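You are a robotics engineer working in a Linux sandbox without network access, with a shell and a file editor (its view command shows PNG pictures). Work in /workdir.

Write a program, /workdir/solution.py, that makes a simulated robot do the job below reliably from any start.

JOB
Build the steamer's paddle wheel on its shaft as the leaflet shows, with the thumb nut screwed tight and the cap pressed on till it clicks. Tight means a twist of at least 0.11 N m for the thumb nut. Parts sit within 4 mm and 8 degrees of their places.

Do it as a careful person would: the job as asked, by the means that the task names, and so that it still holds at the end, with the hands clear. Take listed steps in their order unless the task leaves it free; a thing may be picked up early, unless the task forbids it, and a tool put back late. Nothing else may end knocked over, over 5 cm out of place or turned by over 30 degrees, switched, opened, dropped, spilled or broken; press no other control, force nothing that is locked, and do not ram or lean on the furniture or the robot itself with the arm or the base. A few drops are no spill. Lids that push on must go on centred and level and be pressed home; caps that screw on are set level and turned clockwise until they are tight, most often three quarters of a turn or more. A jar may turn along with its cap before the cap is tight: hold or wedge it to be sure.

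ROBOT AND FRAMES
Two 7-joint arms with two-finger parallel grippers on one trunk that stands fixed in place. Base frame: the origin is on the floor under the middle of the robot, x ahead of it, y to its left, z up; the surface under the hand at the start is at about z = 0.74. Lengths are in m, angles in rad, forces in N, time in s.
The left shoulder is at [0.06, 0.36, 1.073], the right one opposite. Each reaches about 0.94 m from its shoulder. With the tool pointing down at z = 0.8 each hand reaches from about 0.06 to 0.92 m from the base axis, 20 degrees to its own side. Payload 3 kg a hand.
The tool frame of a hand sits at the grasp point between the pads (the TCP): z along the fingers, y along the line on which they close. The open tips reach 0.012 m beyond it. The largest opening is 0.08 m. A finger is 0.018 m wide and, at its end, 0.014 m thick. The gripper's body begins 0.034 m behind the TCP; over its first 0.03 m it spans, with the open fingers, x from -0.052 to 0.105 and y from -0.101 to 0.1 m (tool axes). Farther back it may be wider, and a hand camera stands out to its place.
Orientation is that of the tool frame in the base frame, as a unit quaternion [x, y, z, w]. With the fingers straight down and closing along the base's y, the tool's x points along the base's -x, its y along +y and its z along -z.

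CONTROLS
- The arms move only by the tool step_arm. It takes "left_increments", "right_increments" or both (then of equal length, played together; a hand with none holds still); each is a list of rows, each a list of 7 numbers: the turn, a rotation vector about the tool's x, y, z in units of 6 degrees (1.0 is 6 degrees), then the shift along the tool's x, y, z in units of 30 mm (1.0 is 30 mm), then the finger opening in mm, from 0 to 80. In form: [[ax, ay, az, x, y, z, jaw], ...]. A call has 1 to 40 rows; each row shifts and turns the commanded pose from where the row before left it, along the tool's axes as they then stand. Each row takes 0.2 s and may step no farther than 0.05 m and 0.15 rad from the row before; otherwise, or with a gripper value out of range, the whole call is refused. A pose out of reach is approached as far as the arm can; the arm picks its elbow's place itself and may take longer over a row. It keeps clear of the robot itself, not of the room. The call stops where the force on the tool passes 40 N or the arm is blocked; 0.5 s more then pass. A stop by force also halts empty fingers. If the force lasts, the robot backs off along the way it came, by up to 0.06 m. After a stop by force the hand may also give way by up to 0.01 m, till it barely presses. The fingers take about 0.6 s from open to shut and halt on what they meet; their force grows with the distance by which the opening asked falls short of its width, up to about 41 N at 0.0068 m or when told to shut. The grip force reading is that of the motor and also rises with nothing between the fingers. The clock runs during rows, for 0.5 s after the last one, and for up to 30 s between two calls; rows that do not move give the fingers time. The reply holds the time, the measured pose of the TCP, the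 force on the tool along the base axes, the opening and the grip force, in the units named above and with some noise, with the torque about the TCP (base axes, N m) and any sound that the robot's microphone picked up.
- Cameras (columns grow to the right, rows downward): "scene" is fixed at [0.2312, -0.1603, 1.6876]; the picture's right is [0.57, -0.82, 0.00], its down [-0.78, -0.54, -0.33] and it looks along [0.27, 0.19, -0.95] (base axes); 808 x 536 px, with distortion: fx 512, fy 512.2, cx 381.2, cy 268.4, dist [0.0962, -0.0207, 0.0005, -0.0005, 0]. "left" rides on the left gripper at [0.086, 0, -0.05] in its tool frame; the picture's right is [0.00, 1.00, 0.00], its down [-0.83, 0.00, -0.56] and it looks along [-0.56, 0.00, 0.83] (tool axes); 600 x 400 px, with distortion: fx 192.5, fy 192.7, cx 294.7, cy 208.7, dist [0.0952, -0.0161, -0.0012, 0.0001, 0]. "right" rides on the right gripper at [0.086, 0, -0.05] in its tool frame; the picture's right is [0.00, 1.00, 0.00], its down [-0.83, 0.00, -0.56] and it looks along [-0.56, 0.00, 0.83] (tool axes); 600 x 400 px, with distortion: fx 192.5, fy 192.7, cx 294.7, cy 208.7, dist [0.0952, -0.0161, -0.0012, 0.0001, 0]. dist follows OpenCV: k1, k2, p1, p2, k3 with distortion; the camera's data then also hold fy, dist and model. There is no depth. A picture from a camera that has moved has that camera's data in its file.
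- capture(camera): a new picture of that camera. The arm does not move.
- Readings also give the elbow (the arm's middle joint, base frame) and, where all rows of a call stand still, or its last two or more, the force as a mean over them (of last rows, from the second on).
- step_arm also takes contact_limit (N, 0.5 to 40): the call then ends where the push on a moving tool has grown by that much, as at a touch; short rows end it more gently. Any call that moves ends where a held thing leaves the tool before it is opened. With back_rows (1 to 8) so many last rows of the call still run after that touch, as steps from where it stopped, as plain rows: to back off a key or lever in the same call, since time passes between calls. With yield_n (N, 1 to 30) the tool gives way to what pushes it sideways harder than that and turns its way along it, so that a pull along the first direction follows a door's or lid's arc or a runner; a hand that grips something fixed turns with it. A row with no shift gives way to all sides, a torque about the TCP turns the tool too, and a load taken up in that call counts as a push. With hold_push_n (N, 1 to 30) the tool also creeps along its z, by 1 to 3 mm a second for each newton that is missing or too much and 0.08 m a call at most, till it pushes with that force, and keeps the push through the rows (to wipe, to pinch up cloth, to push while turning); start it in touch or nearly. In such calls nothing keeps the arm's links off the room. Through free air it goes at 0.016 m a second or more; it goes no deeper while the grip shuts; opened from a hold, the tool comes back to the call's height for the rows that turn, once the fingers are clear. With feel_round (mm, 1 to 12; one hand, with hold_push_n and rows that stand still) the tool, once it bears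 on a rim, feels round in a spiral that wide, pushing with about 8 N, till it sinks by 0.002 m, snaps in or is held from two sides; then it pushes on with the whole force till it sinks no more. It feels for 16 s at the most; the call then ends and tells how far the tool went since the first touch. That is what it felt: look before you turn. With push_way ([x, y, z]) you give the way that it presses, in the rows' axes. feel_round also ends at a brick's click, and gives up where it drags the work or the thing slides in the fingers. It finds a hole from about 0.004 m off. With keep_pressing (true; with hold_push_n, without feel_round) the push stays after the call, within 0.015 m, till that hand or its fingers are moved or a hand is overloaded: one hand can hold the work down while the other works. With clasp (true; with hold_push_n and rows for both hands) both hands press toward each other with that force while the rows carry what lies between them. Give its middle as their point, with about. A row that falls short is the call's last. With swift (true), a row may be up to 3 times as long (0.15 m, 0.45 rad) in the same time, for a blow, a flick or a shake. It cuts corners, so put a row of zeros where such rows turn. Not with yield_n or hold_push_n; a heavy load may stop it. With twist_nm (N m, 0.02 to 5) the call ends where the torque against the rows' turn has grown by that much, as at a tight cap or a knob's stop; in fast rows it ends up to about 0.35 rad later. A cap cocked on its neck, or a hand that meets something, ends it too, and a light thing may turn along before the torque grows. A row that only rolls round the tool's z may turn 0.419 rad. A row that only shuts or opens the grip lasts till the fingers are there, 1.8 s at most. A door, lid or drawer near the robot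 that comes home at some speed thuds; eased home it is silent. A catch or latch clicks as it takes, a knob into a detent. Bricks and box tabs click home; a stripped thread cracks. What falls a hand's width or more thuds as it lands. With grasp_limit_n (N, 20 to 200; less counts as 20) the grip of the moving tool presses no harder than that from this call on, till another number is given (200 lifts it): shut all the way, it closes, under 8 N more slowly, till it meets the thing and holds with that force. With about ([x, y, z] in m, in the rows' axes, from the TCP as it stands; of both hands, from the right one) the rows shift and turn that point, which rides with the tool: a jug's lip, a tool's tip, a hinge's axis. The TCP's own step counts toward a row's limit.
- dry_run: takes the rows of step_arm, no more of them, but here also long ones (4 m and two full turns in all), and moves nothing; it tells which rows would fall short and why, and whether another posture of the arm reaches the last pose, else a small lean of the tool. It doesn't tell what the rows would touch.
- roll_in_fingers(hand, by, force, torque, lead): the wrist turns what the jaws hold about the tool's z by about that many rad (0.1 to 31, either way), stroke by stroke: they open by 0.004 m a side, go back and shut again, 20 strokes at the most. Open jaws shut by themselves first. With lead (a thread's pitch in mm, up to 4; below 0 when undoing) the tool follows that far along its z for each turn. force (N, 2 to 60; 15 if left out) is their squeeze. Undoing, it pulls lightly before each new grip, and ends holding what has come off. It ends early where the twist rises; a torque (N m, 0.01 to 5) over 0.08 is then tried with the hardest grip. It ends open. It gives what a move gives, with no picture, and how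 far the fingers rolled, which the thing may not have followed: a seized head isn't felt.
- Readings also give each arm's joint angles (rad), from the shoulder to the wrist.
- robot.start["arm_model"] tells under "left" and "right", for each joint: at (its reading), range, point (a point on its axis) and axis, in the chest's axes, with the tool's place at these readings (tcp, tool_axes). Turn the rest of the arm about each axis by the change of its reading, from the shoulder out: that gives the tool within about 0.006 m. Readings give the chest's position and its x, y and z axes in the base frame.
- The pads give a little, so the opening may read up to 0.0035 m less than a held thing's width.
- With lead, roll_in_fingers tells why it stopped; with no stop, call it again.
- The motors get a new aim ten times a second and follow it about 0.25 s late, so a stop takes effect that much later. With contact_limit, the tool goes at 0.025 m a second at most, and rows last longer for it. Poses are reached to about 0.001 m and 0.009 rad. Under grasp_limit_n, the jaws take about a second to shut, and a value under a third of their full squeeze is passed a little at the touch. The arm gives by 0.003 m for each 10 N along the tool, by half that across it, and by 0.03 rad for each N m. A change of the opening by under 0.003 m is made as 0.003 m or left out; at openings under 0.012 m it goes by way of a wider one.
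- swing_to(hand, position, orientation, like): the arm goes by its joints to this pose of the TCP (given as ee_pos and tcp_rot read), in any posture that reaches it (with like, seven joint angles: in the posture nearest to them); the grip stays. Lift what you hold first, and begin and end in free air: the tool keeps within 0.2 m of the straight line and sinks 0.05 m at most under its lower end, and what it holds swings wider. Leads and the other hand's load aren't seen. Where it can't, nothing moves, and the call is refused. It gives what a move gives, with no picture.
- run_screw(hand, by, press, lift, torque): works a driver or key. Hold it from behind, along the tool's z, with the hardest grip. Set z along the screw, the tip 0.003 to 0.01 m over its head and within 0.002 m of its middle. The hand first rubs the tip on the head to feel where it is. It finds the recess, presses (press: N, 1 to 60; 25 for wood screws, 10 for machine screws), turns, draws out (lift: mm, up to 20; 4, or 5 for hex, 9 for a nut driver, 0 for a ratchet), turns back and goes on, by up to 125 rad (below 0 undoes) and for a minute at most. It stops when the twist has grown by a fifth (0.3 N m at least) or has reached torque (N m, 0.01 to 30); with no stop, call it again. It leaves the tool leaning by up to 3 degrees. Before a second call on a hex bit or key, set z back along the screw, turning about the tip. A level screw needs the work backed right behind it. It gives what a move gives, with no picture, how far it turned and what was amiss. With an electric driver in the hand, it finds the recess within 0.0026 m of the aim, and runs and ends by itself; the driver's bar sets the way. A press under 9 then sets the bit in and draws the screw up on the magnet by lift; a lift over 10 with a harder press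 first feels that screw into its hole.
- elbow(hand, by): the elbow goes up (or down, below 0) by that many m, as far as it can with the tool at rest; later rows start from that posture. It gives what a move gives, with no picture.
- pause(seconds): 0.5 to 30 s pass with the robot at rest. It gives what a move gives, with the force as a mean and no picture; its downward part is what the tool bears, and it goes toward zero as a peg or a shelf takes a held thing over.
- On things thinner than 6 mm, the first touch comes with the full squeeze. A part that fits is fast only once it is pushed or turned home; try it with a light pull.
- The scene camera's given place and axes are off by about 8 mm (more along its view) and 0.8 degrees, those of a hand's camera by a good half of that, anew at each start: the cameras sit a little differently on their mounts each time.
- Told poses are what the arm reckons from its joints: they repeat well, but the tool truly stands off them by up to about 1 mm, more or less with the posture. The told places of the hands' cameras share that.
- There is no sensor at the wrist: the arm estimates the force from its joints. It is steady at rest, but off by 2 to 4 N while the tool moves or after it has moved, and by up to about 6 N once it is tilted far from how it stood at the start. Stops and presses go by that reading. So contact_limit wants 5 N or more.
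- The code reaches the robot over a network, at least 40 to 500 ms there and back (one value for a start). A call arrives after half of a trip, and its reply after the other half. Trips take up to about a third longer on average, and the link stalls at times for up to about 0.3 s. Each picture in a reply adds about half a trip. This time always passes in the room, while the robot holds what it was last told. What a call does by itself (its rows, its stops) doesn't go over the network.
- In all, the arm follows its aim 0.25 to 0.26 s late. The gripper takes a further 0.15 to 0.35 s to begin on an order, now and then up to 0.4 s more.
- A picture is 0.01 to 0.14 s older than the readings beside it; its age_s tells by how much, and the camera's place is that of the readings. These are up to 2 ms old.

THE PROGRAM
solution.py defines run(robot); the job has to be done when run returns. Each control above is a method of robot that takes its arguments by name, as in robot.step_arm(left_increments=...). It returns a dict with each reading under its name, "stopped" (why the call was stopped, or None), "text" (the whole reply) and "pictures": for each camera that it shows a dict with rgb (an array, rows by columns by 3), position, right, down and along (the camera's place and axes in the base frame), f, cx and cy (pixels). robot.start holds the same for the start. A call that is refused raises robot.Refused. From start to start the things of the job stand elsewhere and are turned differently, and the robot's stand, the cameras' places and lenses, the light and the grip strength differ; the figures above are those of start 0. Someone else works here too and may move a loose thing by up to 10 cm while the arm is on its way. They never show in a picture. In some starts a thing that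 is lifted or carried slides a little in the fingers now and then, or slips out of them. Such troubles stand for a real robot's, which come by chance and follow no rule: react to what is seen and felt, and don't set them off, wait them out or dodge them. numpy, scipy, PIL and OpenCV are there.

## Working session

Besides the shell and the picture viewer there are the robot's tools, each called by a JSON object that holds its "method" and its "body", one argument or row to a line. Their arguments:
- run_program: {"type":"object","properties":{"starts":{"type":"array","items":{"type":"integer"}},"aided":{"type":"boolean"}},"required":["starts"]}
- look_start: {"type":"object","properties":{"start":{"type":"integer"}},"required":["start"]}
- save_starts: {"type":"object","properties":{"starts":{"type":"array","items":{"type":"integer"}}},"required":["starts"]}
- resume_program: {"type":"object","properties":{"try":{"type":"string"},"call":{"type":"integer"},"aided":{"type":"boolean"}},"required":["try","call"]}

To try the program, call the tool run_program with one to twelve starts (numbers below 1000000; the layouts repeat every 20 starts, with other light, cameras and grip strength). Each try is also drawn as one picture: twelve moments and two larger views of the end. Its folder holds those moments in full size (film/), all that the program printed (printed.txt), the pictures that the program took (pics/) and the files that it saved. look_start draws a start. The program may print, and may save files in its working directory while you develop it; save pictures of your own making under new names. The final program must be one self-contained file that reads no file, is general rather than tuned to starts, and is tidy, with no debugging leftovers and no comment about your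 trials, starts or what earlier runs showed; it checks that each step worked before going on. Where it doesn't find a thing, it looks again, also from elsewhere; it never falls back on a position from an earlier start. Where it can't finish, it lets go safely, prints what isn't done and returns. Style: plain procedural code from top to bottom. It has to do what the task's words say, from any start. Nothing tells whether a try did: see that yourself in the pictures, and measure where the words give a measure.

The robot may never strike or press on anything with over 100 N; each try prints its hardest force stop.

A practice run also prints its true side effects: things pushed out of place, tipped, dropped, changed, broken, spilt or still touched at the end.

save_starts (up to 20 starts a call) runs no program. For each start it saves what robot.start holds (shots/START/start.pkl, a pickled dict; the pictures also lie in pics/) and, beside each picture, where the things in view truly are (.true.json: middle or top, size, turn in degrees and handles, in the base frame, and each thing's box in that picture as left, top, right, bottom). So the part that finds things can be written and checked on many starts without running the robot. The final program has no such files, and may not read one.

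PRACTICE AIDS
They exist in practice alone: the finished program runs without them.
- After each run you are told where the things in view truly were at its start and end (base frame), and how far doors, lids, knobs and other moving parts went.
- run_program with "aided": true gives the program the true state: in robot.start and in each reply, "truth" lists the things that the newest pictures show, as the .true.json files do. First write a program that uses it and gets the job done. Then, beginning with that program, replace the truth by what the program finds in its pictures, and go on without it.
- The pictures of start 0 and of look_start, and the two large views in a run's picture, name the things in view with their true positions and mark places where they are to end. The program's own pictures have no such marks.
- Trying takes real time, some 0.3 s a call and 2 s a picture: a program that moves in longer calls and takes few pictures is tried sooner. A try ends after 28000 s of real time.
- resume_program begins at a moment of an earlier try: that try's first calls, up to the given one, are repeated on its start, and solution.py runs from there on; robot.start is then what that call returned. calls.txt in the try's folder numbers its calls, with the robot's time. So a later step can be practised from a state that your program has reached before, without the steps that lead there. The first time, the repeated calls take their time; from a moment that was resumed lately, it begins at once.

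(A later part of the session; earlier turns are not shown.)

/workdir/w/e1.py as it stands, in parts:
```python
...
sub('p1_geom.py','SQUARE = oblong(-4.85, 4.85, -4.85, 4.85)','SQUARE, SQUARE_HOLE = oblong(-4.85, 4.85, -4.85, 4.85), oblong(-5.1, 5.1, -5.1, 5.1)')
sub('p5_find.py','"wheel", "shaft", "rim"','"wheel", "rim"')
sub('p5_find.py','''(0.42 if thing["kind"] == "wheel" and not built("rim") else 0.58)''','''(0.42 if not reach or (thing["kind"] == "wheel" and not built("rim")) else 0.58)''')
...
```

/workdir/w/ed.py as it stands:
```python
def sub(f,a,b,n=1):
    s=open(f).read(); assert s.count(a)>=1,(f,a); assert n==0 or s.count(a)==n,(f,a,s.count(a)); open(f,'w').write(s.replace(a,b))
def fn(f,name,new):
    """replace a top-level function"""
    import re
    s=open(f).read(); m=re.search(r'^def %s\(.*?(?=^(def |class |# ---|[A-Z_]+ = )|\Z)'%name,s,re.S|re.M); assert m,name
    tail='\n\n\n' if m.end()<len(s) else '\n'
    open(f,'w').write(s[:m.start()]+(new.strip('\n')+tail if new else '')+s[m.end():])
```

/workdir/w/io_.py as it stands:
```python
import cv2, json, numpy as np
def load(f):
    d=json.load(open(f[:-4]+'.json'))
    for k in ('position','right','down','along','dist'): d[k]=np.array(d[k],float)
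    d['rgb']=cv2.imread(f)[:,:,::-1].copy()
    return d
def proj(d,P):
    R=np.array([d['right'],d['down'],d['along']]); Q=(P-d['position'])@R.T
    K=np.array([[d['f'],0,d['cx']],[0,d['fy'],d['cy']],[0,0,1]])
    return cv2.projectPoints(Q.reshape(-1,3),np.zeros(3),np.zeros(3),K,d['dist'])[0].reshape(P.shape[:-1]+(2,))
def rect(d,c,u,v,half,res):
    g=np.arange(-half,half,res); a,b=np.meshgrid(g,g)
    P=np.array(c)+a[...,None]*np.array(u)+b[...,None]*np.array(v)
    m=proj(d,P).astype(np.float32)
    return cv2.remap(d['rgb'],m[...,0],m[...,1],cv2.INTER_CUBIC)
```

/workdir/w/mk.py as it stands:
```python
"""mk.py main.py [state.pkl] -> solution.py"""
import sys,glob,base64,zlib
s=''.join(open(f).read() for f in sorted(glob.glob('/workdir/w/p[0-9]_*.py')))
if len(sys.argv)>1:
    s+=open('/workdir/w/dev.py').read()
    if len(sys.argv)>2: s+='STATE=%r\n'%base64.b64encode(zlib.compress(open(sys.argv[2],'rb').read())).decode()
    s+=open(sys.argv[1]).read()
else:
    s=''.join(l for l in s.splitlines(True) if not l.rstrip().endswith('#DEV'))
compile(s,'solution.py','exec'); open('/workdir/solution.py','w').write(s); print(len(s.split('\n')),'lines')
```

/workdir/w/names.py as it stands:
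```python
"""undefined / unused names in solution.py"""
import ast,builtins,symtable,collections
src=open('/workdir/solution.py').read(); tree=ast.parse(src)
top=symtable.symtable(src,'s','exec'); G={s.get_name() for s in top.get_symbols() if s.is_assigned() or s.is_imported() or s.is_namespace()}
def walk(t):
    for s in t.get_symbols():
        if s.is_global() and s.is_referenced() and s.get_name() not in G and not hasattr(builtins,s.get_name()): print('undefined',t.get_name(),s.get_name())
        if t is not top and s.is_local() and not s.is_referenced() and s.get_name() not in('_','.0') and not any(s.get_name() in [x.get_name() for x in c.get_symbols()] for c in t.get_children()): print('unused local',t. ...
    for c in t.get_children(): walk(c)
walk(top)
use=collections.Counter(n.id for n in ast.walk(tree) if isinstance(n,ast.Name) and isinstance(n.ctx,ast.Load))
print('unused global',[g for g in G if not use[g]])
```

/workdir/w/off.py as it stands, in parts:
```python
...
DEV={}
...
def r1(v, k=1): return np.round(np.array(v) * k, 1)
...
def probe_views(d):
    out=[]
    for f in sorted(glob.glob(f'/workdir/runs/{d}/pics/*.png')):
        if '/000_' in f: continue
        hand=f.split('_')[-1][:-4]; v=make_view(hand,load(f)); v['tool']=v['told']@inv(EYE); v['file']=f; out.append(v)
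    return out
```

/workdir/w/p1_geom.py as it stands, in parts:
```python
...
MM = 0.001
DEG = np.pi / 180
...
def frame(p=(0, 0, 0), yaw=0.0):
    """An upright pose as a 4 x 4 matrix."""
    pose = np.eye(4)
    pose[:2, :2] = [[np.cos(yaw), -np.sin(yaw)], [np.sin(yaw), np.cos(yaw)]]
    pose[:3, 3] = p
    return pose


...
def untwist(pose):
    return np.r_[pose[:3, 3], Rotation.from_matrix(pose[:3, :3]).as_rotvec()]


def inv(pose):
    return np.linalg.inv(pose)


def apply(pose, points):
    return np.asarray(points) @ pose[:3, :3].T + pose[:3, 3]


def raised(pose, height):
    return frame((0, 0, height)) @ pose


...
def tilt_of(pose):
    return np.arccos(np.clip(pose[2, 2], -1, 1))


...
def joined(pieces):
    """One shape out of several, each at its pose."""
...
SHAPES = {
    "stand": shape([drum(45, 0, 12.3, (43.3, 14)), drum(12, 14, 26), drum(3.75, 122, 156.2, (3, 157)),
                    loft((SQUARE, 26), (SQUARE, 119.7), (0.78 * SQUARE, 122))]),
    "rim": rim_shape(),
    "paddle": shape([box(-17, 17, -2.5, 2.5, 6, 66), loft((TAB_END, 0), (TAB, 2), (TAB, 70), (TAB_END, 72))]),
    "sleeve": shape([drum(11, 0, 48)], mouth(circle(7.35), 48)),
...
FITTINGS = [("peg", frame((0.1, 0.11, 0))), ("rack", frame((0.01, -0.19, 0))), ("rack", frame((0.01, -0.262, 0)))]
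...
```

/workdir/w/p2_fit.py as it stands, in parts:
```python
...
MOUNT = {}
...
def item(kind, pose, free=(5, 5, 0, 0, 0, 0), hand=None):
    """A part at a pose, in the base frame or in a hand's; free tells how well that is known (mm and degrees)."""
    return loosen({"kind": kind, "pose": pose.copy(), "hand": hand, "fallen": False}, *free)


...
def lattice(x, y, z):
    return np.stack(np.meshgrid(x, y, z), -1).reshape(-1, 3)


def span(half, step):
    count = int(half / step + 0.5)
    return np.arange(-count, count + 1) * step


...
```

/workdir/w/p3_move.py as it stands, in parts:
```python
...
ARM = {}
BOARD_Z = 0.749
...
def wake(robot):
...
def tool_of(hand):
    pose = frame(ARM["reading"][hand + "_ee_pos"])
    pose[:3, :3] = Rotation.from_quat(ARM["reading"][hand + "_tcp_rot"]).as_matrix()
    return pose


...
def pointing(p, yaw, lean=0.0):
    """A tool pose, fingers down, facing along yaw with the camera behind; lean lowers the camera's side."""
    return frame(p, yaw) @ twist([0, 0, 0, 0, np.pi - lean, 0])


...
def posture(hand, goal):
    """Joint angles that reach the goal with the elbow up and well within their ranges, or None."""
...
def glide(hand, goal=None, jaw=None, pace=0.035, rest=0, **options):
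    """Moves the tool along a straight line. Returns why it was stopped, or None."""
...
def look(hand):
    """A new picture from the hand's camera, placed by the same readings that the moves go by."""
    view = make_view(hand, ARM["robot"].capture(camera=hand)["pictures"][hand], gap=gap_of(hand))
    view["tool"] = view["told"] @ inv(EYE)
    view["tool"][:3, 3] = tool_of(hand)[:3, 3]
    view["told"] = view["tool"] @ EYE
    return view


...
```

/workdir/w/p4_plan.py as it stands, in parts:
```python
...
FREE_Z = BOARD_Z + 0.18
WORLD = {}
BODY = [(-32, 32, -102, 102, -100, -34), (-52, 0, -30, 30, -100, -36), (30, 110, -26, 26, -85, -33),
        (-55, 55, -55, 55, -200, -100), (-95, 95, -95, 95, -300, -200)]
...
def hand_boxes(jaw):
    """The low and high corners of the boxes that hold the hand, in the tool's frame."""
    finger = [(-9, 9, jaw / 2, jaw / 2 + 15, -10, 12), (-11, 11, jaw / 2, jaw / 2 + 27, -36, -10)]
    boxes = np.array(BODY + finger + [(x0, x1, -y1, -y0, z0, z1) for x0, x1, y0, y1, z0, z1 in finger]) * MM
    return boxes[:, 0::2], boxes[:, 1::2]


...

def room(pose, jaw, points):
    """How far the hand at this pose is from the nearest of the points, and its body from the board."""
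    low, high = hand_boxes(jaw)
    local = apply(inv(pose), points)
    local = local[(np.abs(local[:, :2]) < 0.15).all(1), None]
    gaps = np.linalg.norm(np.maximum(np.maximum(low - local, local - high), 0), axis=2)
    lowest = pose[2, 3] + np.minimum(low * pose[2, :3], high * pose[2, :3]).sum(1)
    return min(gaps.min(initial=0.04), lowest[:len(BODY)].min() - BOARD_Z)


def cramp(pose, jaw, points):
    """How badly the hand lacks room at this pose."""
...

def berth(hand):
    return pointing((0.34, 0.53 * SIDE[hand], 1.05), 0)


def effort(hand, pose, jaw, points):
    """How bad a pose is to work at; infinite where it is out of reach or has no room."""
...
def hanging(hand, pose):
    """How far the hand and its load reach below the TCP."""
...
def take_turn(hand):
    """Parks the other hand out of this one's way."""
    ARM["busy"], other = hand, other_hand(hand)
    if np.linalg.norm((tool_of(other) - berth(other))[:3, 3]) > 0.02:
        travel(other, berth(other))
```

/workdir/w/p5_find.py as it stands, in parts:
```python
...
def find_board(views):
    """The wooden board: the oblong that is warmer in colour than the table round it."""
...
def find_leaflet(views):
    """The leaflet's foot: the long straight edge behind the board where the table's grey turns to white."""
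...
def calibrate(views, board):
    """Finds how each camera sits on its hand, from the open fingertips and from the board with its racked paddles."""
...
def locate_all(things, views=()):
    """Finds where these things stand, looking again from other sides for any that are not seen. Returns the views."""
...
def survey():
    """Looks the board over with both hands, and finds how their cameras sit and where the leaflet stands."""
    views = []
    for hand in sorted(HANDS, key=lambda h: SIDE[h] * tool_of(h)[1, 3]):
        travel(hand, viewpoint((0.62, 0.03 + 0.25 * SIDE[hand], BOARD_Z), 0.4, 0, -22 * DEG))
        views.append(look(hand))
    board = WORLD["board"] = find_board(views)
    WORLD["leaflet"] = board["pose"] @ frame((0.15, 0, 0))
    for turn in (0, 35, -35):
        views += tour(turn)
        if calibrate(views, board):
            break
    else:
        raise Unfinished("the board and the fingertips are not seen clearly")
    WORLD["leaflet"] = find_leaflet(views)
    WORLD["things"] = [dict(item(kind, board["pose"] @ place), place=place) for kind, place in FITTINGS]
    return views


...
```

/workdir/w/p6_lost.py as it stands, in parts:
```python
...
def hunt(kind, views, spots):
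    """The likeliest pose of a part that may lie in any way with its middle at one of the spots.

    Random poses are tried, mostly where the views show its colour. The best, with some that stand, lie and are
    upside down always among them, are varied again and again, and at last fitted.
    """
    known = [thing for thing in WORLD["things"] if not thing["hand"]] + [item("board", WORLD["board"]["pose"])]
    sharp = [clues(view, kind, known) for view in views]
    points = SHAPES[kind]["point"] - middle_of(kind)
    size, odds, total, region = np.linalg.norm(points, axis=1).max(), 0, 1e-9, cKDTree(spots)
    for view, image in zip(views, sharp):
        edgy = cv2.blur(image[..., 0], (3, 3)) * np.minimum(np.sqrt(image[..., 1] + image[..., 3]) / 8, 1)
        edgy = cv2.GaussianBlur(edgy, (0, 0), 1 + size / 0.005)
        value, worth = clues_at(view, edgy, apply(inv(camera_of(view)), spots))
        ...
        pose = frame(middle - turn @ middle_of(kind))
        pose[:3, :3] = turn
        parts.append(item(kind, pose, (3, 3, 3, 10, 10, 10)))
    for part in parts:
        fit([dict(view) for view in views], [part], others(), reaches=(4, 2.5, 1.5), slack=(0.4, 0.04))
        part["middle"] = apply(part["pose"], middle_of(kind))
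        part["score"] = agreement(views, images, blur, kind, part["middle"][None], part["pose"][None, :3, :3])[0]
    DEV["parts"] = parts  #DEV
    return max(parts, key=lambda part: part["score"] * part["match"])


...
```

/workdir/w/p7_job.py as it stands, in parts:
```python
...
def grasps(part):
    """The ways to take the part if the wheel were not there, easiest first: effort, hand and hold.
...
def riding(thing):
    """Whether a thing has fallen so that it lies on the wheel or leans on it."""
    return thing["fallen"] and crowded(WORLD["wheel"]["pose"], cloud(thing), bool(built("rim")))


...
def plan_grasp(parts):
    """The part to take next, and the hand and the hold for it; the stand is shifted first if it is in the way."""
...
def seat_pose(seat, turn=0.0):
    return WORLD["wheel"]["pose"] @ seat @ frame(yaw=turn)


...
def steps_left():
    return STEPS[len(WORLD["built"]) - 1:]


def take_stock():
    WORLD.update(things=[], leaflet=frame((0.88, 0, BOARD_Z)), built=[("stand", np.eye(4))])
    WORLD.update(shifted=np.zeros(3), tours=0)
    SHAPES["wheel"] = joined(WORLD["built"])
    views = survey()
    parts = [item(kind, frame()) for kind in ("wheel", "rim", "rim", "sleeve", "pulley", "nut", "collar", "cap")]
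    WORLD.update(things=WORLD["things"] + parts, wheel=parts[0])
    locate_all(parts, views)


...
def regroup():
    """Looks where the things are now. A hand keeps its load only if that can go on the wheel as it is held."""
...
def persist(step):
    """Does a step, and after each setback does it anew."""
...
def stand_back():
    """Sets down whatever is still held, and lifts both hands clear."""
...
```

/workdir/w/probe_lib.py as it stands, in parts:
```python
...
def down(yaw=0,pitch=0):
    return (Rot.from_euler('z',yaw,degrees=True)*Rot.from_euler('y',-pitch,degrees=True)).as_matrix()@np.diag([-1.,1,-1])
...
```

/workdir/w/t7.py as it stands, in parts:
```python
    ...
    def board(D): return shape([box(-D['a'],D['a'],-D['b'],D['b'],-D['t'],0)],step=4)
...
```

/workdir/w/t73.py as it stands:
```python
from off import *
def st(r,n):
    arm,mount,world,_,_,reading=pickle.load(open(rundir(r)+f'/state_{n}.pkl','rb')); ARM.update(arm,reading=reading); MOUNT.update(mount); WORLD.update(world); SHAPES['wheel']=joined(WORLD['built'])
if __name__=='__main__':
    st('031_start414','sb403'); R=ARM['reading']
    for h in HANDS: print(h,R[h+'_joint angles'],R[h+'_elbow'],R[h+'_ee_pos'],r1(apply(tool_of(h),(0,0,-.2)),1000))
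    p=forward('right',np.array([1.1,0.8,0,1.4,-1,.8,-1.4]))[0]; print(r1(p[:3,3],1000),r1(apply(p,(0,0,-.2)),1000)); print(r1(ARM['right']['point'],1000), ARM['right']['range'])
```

View /workdir/w/a.png

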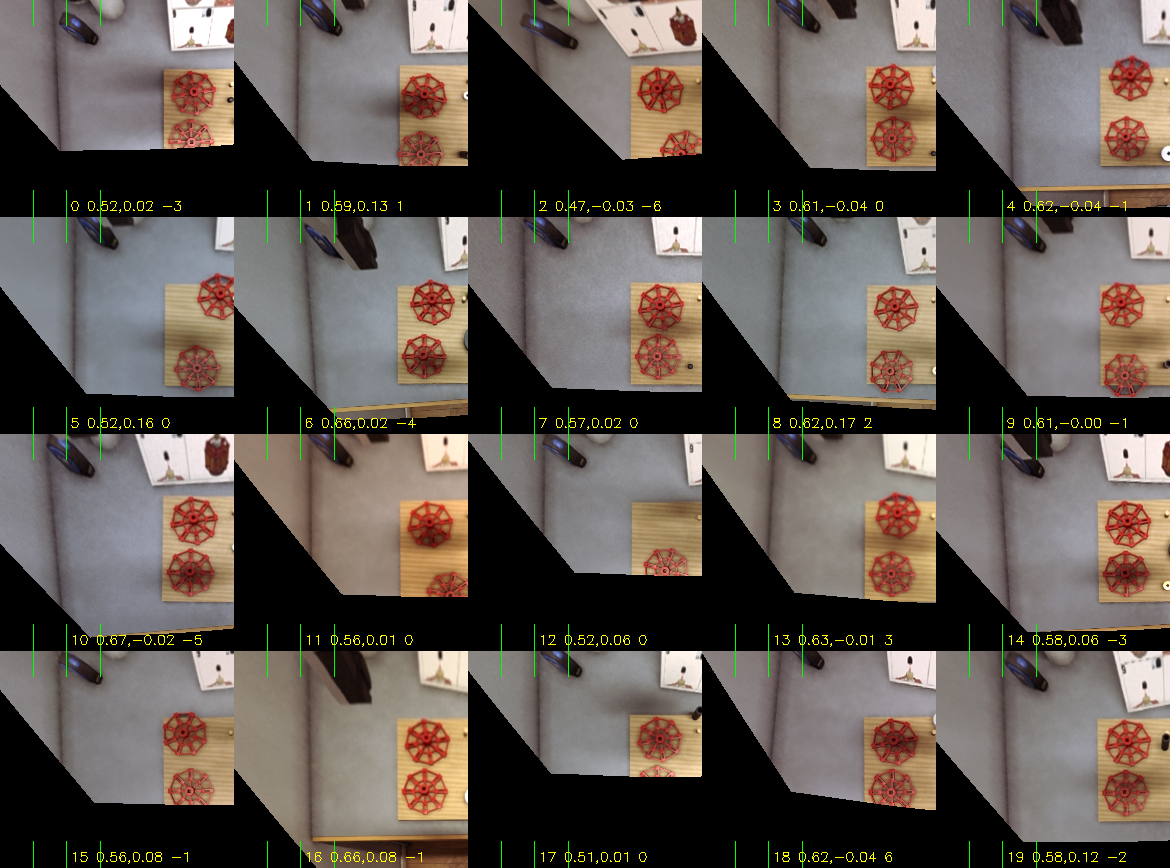

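View /workdir/runs/032_start507/film.png

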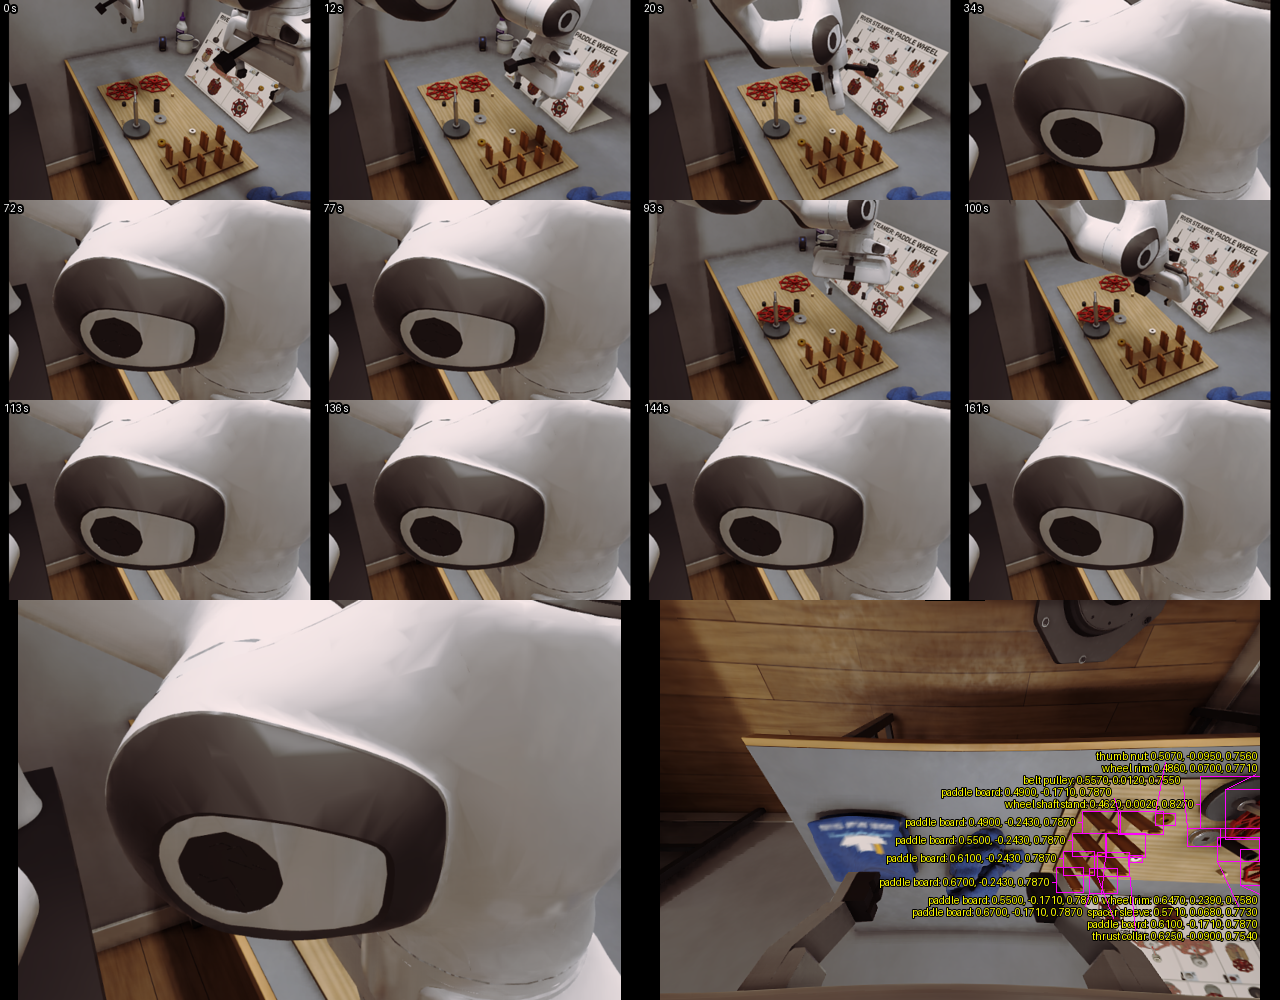

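```bash
cd /workdir/runs; ls 032_start507 032_start507/pics | tr '\n' ' '; tr '\n' ';' < 032_start507/calls.txt; cat 032_start507/pics/$(ls 032_start507/pics | grep json | tail -1)
```

```text
032_start507: calls.txt film film.png pics printed.txt solution.py  032_start507/pics: 000_left.json 000_left.png 000_right.json 000_right.png 000_scene.json 000_scene.png 003_left.json 003_left.png 007_right.json 007_right.png 013_right.json 013_right.png 016_right.json 016_right.png 020_right.json 020_right.png 026_left.json 026_left.png 029_left.json 029_left.png 033_left.json 033_left.png 038_left.json 038_left.png 041_left.json 041_left.png 055_right.json 055_right.png 058_right.json 058_right.png 062_right.json 062_right.png 068_left.json 068_left.png 072_left.json 072_left.png 075_left.json 075_left.png 079_left.json 079_left.png 084_left.json 084_left.png 089_left.json 089_left.png 1 1.7 s swing_to;2 2.5 s step_arm;3 2.7 s capture;4 5.0 s swing_to;5 6.6 s step_arm;6 6.7 s capture;7 9.5 s swing_to;8 10.3 s step_arm;9 12.3 s swing_to;10 13.9 s step_arm;11 14.0 s capture;12 16.2 s swing_to;13 17.1 s step_arm;14 17.2 s capture;15 19.9 s swing_to;16 20.7 s step_arm;17 20.9 s capture;18 23.6 s swing_to;19 24.5 s step_arm;20 27.1 s swing_to;21 28.0 s step_arm;22 28.1 s capture;23 30.3 s swing_to;24 31.2 s step_arm;25 31.3 s capture;26 34.0 s swing_to;27 34.8 s step_arm;28 35.0 s capture;29 65.9 s swing_to;30 71.5 s step_arm;31 71.7 s capture;32 73.9 s step_arm;33 75.4 s step_arm;34 75.5 s capture;35 77.2 s step_arm;36 78.5 s step_arm;37 80.1 s step_arm;38 81.8 s swing_to;39 84.2 s step_arm;40 85.5 s step_arm;41 88.3 s swing_to;42 89.2 s step_arm;43 92.7 s swing_to;44 93.6 s step_arm;45 93.8 s capture;46 96.3 s swing_to;47 97.1 s step_arm;48 97.3 s capture;49 100.3 s swing_to;50 101.2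 s step_arm;51 101.3 s capture;52 105.6 s swing_to;53 106.5 s step_arm;54 109.3 s swing_to;55 110.6 s step_arm;56 110.8 s capture;57 113.3 s swing_to;58 114.1 s step_arm;59 114.2 s capture;60 117.4 s swing_to;61 118.2 s step_arm;62 118.4 s capture;63 127.9 s swing_to;64 132.7 s step_arm;65 132.8 s capture;66 134.2 s step_arm;67 136.5 s swing_to;68 141.4 s step_arm;69 141.5 s capture;70 142.9 s step_arm;71 144.4 s swing_to;72 149.2 s step_arm;73 149.3 s capture;74 160.6 s step_arm;75 161.4 s step_arm;{"position": [0.4427, 0.0597, 0.9088], "right": [-0.5704, 0.8213, -0.0026], "down": [0.7738, 0.5385, 0.3333], "along": [0.2752, 0.188, -0.9429], "f": 192.5, "cx": 294.7, "cy": 208.7, "fy": 192.7, "dist": [0.0952, -0.0161, -0.0012, 0.0001, 0], "model": "radial", "age_s": 0.027}
```

```bash
cd /workdir/w; sed -n 40,60p off.py; cat > t76.py <<'E'
from t73 import *
class R: start=pickle.load(open('/workdir/shots/7/start.pkl','rb'))
wake(R)
V=probe_views('032_start507'); print([os.path.basename(v['file']) for v in V])
WORLD.update(things=[], leaflet=frame((0.88, 0, BOARD_Z)), built=[("stand", np.eye(4))],shifted=np.zeros(3), tours=0); SHAPES["wheel"] = joined(WORLD["built"])
views=V[:8]; board=WORLD['board']=find_board(views[:2]); print(calibrate(views,board)); WORLD['leaflet']=find_leaflet(views)
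WORLD["things"] = [dict(item(kind, board["pose"] @ place), place=place) for kind, place in FITTINGS]
parts = [item(kind, frame()) for kind in ("wheel", "rim", "rim", "sleeve", "pulley", "nut", "collar", "cap")]
WORLD.update(things=WORLD["things"] + parts, wheel=parts[0]); locate_all(parts,views)
rim=min(parts[1:3],key=lambda p:p['pose'][0,3]); rim['pose']=frame()
close=V[-3:]; part=hunt('rim',close,np.array([0.486,0.07,0.759])+lattice(*[span(0.028, 0.004)] * 3))
for p in DEV['parts']: print(r1(p['middle'],1000),r1(tilt_of(p['pose'])/DEG),r1([p['score'],p['match']],100))
rim.update(pose=part['pose'],fallen=True); ARM['busy']='left'
pickle.dump(({k:v for k,v in ARM.items() if k not in('robot','reading')},MOUNT,WORLD,0,[],{k:v for k,v in ARM['reading'].items() if k!='pictures'}),open('/workdir/runs/032_start507/state_x.pkl','wb'))
print([(r1(w[0]),w[1]) for w in grasps(rim)], riding(rim))
cv2.imwrite('a.png',np.hstack([v['rgb'][50:350,100:500] for v in close])[...,::-1])
E
python3 t76.py
```

```text
        hand=f.split('_')[-1][:-4]; v=make_view(hand,load(f)); v['tool']=v['told']@inv(EYE); v['file']=f; out.append(v)
    return out
['003_left.png', '007_right.png', '013_right.png', '016_right.png', '020_right.png', '026_left.png', '029_left.png', '033_left.png', '038_left.png', '041_left.png', '055_right.png', '058_right.png', '062_right.png', '068_left.png', '072_left.png', '075_left.png', '079_left.png', '084_left.png', '089_left.png']
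True
[487.   70.8 772. ] 11.3 [64.7 72.2]
[486.5  68.4 760. ] 168.2 [61.3 79. ]
[486.8  71.3 773.9] 11.1 [65.  58.7]
[486.5  68.4 760. ] 168.2 [64.9 79.2]
[482.   93.7 812.2] 76.4 [ 3.5 17.5]
[458.3  70.  806.7] 112.5 [ 0.4 16.5]
[487.   70.8 771.8] 11.8 [63.7 80.3]
[487.   71.3 773.2] 13.6 [64.5 62.7]
[486.9  70.9 772.6] 10.3 [64.6 64.7]
[487.   70.8 771.8] 11.8 [63.1 80.1]
[487.   71.4 773.4] 13.7 [64.4 62.6]
[486.5  68.4 760. ] 168.2 [64.9 79.2]
[] True
```

View /workdir/w/a.png

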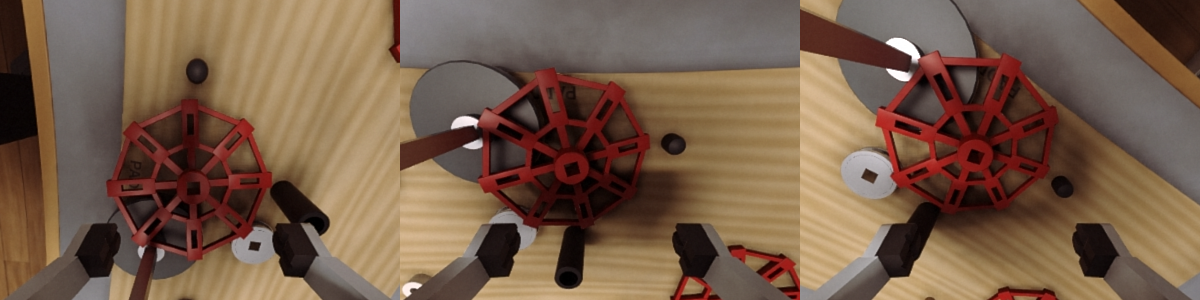

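```bash
cd /workdir/w; python3 - <<'E'
from ed import *
fn('p4_plan.py','room','''
def room(pose, jaw, points):
    """How far the hand at this pose is from the nearest of the points and the wall, and its body from the board."""
    low, high = hand_boxes(jaw)
    local = apply(inv(pose), points)
    local = local[(np.abs(local[:, :2]) < 0.15).all(1), None]
    gaps = np.linalg.norm(np.maximum(np.maximum(low - local, local - high), 0), axis=2)
    lowest = pose[2, 3] + np.minimum(low * pose[2, :3], high * pose[2, :3]).sum(1)
    leftmost = pose[1, 3] + np.maximum(low * pose[1, :3], high * pose[1, :3]).sum(1)
    return min(gaps.min(initial=0.04), lowest[:len(BODY)].min() - BOARD_Z, WORLD["wall"] - leftmost.max())
''')
fn('p4_plan.py','berth','''
def berth(hand):
    """Where a hand waits; the left one keeps off the wall that stands beyond that end of the board."""
    return pointing((0.37, WORLD["wall"] - 0.13 if hand == "left" else -0.48, 1.05), 0)
''')
sub('p5_find.py','''    WORLD["leaflet"] = board["pose"] @ frame((0.15, 0, 0))
''','''    WORLD.update(leaflet=board["pose"] @ frame((0.15, 0, 0)), wall=board["pose"][1, 3] + 0.535)
''')
sub('p7_job.py','WORLD.update(shifted=np.zeros(3), tours=0)','WORLD.update(wall=0.5, shifted=np.zeros(3), tours=0)')
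sub('p6_lost.py','''    return max(parts, key=lambda part: part["score"] * part["match"])
''','''    doubt = [0.8 if kind == "rim" and part["pose"][2, 2] < 0 else 1 for part in parts]
    return parts[np.argmax(np.array([part["score"] * part["match"] for part in parts]) * doubt)]
''')
sub('p6_lost.py','''    upside down always among them, are varied again and again, and at last fitted.
''','''    upside down always among them, are varied again and again, and at last fitted. A rim looks much the same from
    both sides and seldom turns over, so it needs clearer signs to count as upside down.
''')
E
sed -i 's/shifted=np.zeros(3), tours=0); SHAPES/shifted=np.zeros(3), tours=0,wall=0.555); SHAPES/' t76.py; python3 t76.py | tail -1
cat > t77.py <<'E'
from t73 import *
st('032_start507','x'); rim=[t for t in WORLD['things'] if t['fallen']][0]
def move_wheel(g): print('move',r1((g-WORLD['wheel']['pose'])[:3,3],1000)); WORLD['wheel']['pose']=g
def sm(T): return np.round(untwist(T) / np.repeat([MM, DEG], 3), 1)
note=print
plan_grasp([rim])
arm=ARM['left']
def elbow(a):
    pose=np.eye(4)
    for i in range(3):
        R=Rotation.from_rotvec(arm['axis'][i]*(a[i]-arm['at'][i])).as_matrix(); L=np.eye(4); L[:3,:3]=R; L[:3,3]=arm['point'][i]-R@arm['point'][i]; pose=pose@L
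    return apply(pose,arm['point'][3])
best=[]
for x in np.arange(0.3,0.6,0.02):
  for y in np.arange(-0.2,0.4,0.03):
    for z in (0.76,0.95,1.05):
      for lean in (-20,0,18):
        a=posture('left',pointing((x,y,z),0,lean*DEG))
        if a is not None: best.append((round(elbow(a)[1],3),round(x,2),round(y,2),z,lean))
print(sorted(best)[-5:]); print([b for b in sorted(best) if b[1]>0.39][-3:])
for y in (0.35,0.58): a=posture('left',pointing((0.37,y,1.05),0)); print(a,elbow(a))
print(posture('right',berth('right')))
E
python3 t77.py
```

```text
[(np.float64(-9.4), 'left'), (np.float64(-9.4), 'left'), (np.float64(-9.4), 'left'), (np.float64(-9.3), 'left'), (np.float64(-9.3), 'right'), (np.float64(-9.2), 'right'), (np.float64(-9.2), 'right'), (np.float64(-9.1), 'right'), (np.float64(-9.1), 'right'), (np.float64(-8.9), 'left'), (np.float64(-8.8), 'left'), (np.float64(-8.8), 'right'), (np.float64(-8.4), 'left'), (np.float64(-8.4), 'right')] True
[(np.float64(0.472), np.float64(0.3), np.float64(0.1), 1.05, 18), (np.float64(0.482), np.float64(0.32), np.float64(0.16), 1.05, 18), (np.float64(0.486), np.float64(0.32), np.float64(0.19), 1.05, 18), (np.float64(0.489), np.float64(0.3), np.float64(0.13), 1.05, 18), (np.float64(0.501), np.float64(0.3), np.float64(0.16), 1.05, 18)]
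[(np.float64(0.417), np.float64(0.4), np.float64(0.16), 1.05, 18), (np.float64(0.418), np.float64(0.4), np.float64(0.22), 1.05, 18), (np.float64(0.419), np.float64(0.4), np.float64(0.19), 1.05, 18)]
[ 0.03152967 -0.75908758  0.          2.80376919  0.00006519  1.096829    0.03154987] [-0.09746572  0.36478439  1.35889825]
[-0.61787388 -0.49440197  0.          2.62276008  0.00004304  1.01315716 -0.61784018] [-0.00294977  0.31501673  1.39017903]
[-0.36888088 -0.66942387  0.          2.74860133  0.00010312  1.06248284 -0.36893228]
```

```bash
cd /workdir/runs; grep -H "left the tool" */log.txt | sed 's/F\[.*gap/gap/; s/stopped.*tool//' | cut -c1-130 | awk '!s[$1 $2]++' | tail -40; grep -H "^  slide" */log.txt | wc -l
```

```text
023_start205/log.txt:#369 t741 swing_to l {} p[ 473.3  356.6 1051.6] gap0.0 gf20 ; the commanded pose is no heard: thud
023_start207/log.txt:#37 t78 step_arm l {} p[502.3 246.8 920.5] gap0.0 gf24 ; the commanded p
023_start207/log.txt:#165 t282 swing_to r {} p[ 601.1 -185.6  993.9] gap0.0 gf24 ; the commanded pose is n heard: thud
023_start214/log.txt:#436 t857 swing_to l {} p[590.5  91.3 949.7] gap0.0 gf19 ; the commanded pose is no heard: thud
031_start414/log.txt:#324 t542 swing_to r {} p[581.8  98.2 949.3] gap0.0 gf23 ; the commanded pose is n heard: thud
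25
```

```bash
cd /workdir/w; cat > m12.py <<'E'

_run, _build_in, _lower = run, build_in, lower
def build_in(part, seat):
    _build_in(part, seat); save(f"{len(WORLD['built']) - 1}")
def inject(part, seat):
    hand, rng = part["hand"], DEV["rng"]
    start = ARM[hand]["aim"]; top = raised(start, max(0, FREE_Z + 0.01 + hanging(hand, start) - start[2, 3]))
    goal = seat_pose(seat)[:3, 3]; share = rng.uniform(-0.25, 1)
    if share < 0:
        glide(hand, raised(top, share * 0.5), pace=0.045); glide(hand, jaw=part["hold"]["width"] + 6, rest=1)
    else:
        glide(hand, top, pace=0.045)
        way = top[:3, :3].T @ ((goal - top[:3, 3]) * (1, 1, 0)); n = 10
        rows = [[0, 0, 0, *map(float, way / n / 0.03), 0 if k < share * n - 1 else part["hold"]["width"] + 6] for k in range(n)]
        ARM["reading"] = ARM["robot"].step_arm(**{hand + "_increments": rows}); ARM[hand]["aim"] = tool_of(hand)
        glide(hand, jaw=part["hold"]["width"] + 6, rest=1)
    glide(hand, jaw=0)
    say(f"#{DEV['n']} DROP {steps_left()[0]} {share:.2f}"); print(f"#{DEV['n']} DROP {steps_left()[0]} {share:.2f}")
def lower(part, seat, *a):
    k = len(WORLD["built"]) - 1
    if k in DEV["drops"]:
        DEV["drops"].remove(k); take_turn(part["hand"]); inject(part, seat)
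    return _lower(part, seat, *a)
ODDS = {0: .3, 1: .2, 10: .35, 11: .55, 12: .55, 13: .6, 14: .6}
def run(robot):
    DEV['loud']=0.4
    rng = DEV["rng"] = np.random.default_rng(int(robot.start["pictures"]["left"]["rgb"].sum()))
    DEV["drops"] = [k for k, p in ODDS.items() if rng.random() < p] + [int(rng.integers(2, 10))] * (rng.random() < .6)
    try:
        if robot.start["time_s"] > 1:
            DEV["drops"] = []; restore(robot); go_on()
        else: _run(Spy(robot))
    except Exception:
        import traceback; say(traceback.format_exc()[-400:])
    save('end'); say('left', len(steps_left()), open("log.txt").read().split("\n")[-4:-2])
def go_on():
    WORLD.setdefault("wall", WORLD["board"]["pose"][1, 3] + 0.535)
    try:
        regroup()
        for _ in range(30):
            if steps_left(): persist(fit_next)
    except (Unfinished, Setback) as trouble:
        print(f"Stopped: {trouble}.")
    stand_back()
E
python3 mk.py m12.py; python3 - <<'E'
src=open('/workdir/w/names.py').read()
exec(src.replace("print('unused local',t.get_name(),s.get_name())","pass"))
E
```

```text
1900 lines
undefined restore STATE
unused global ['drop_at', 'twist_now', 'truth', 'part_of']
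```

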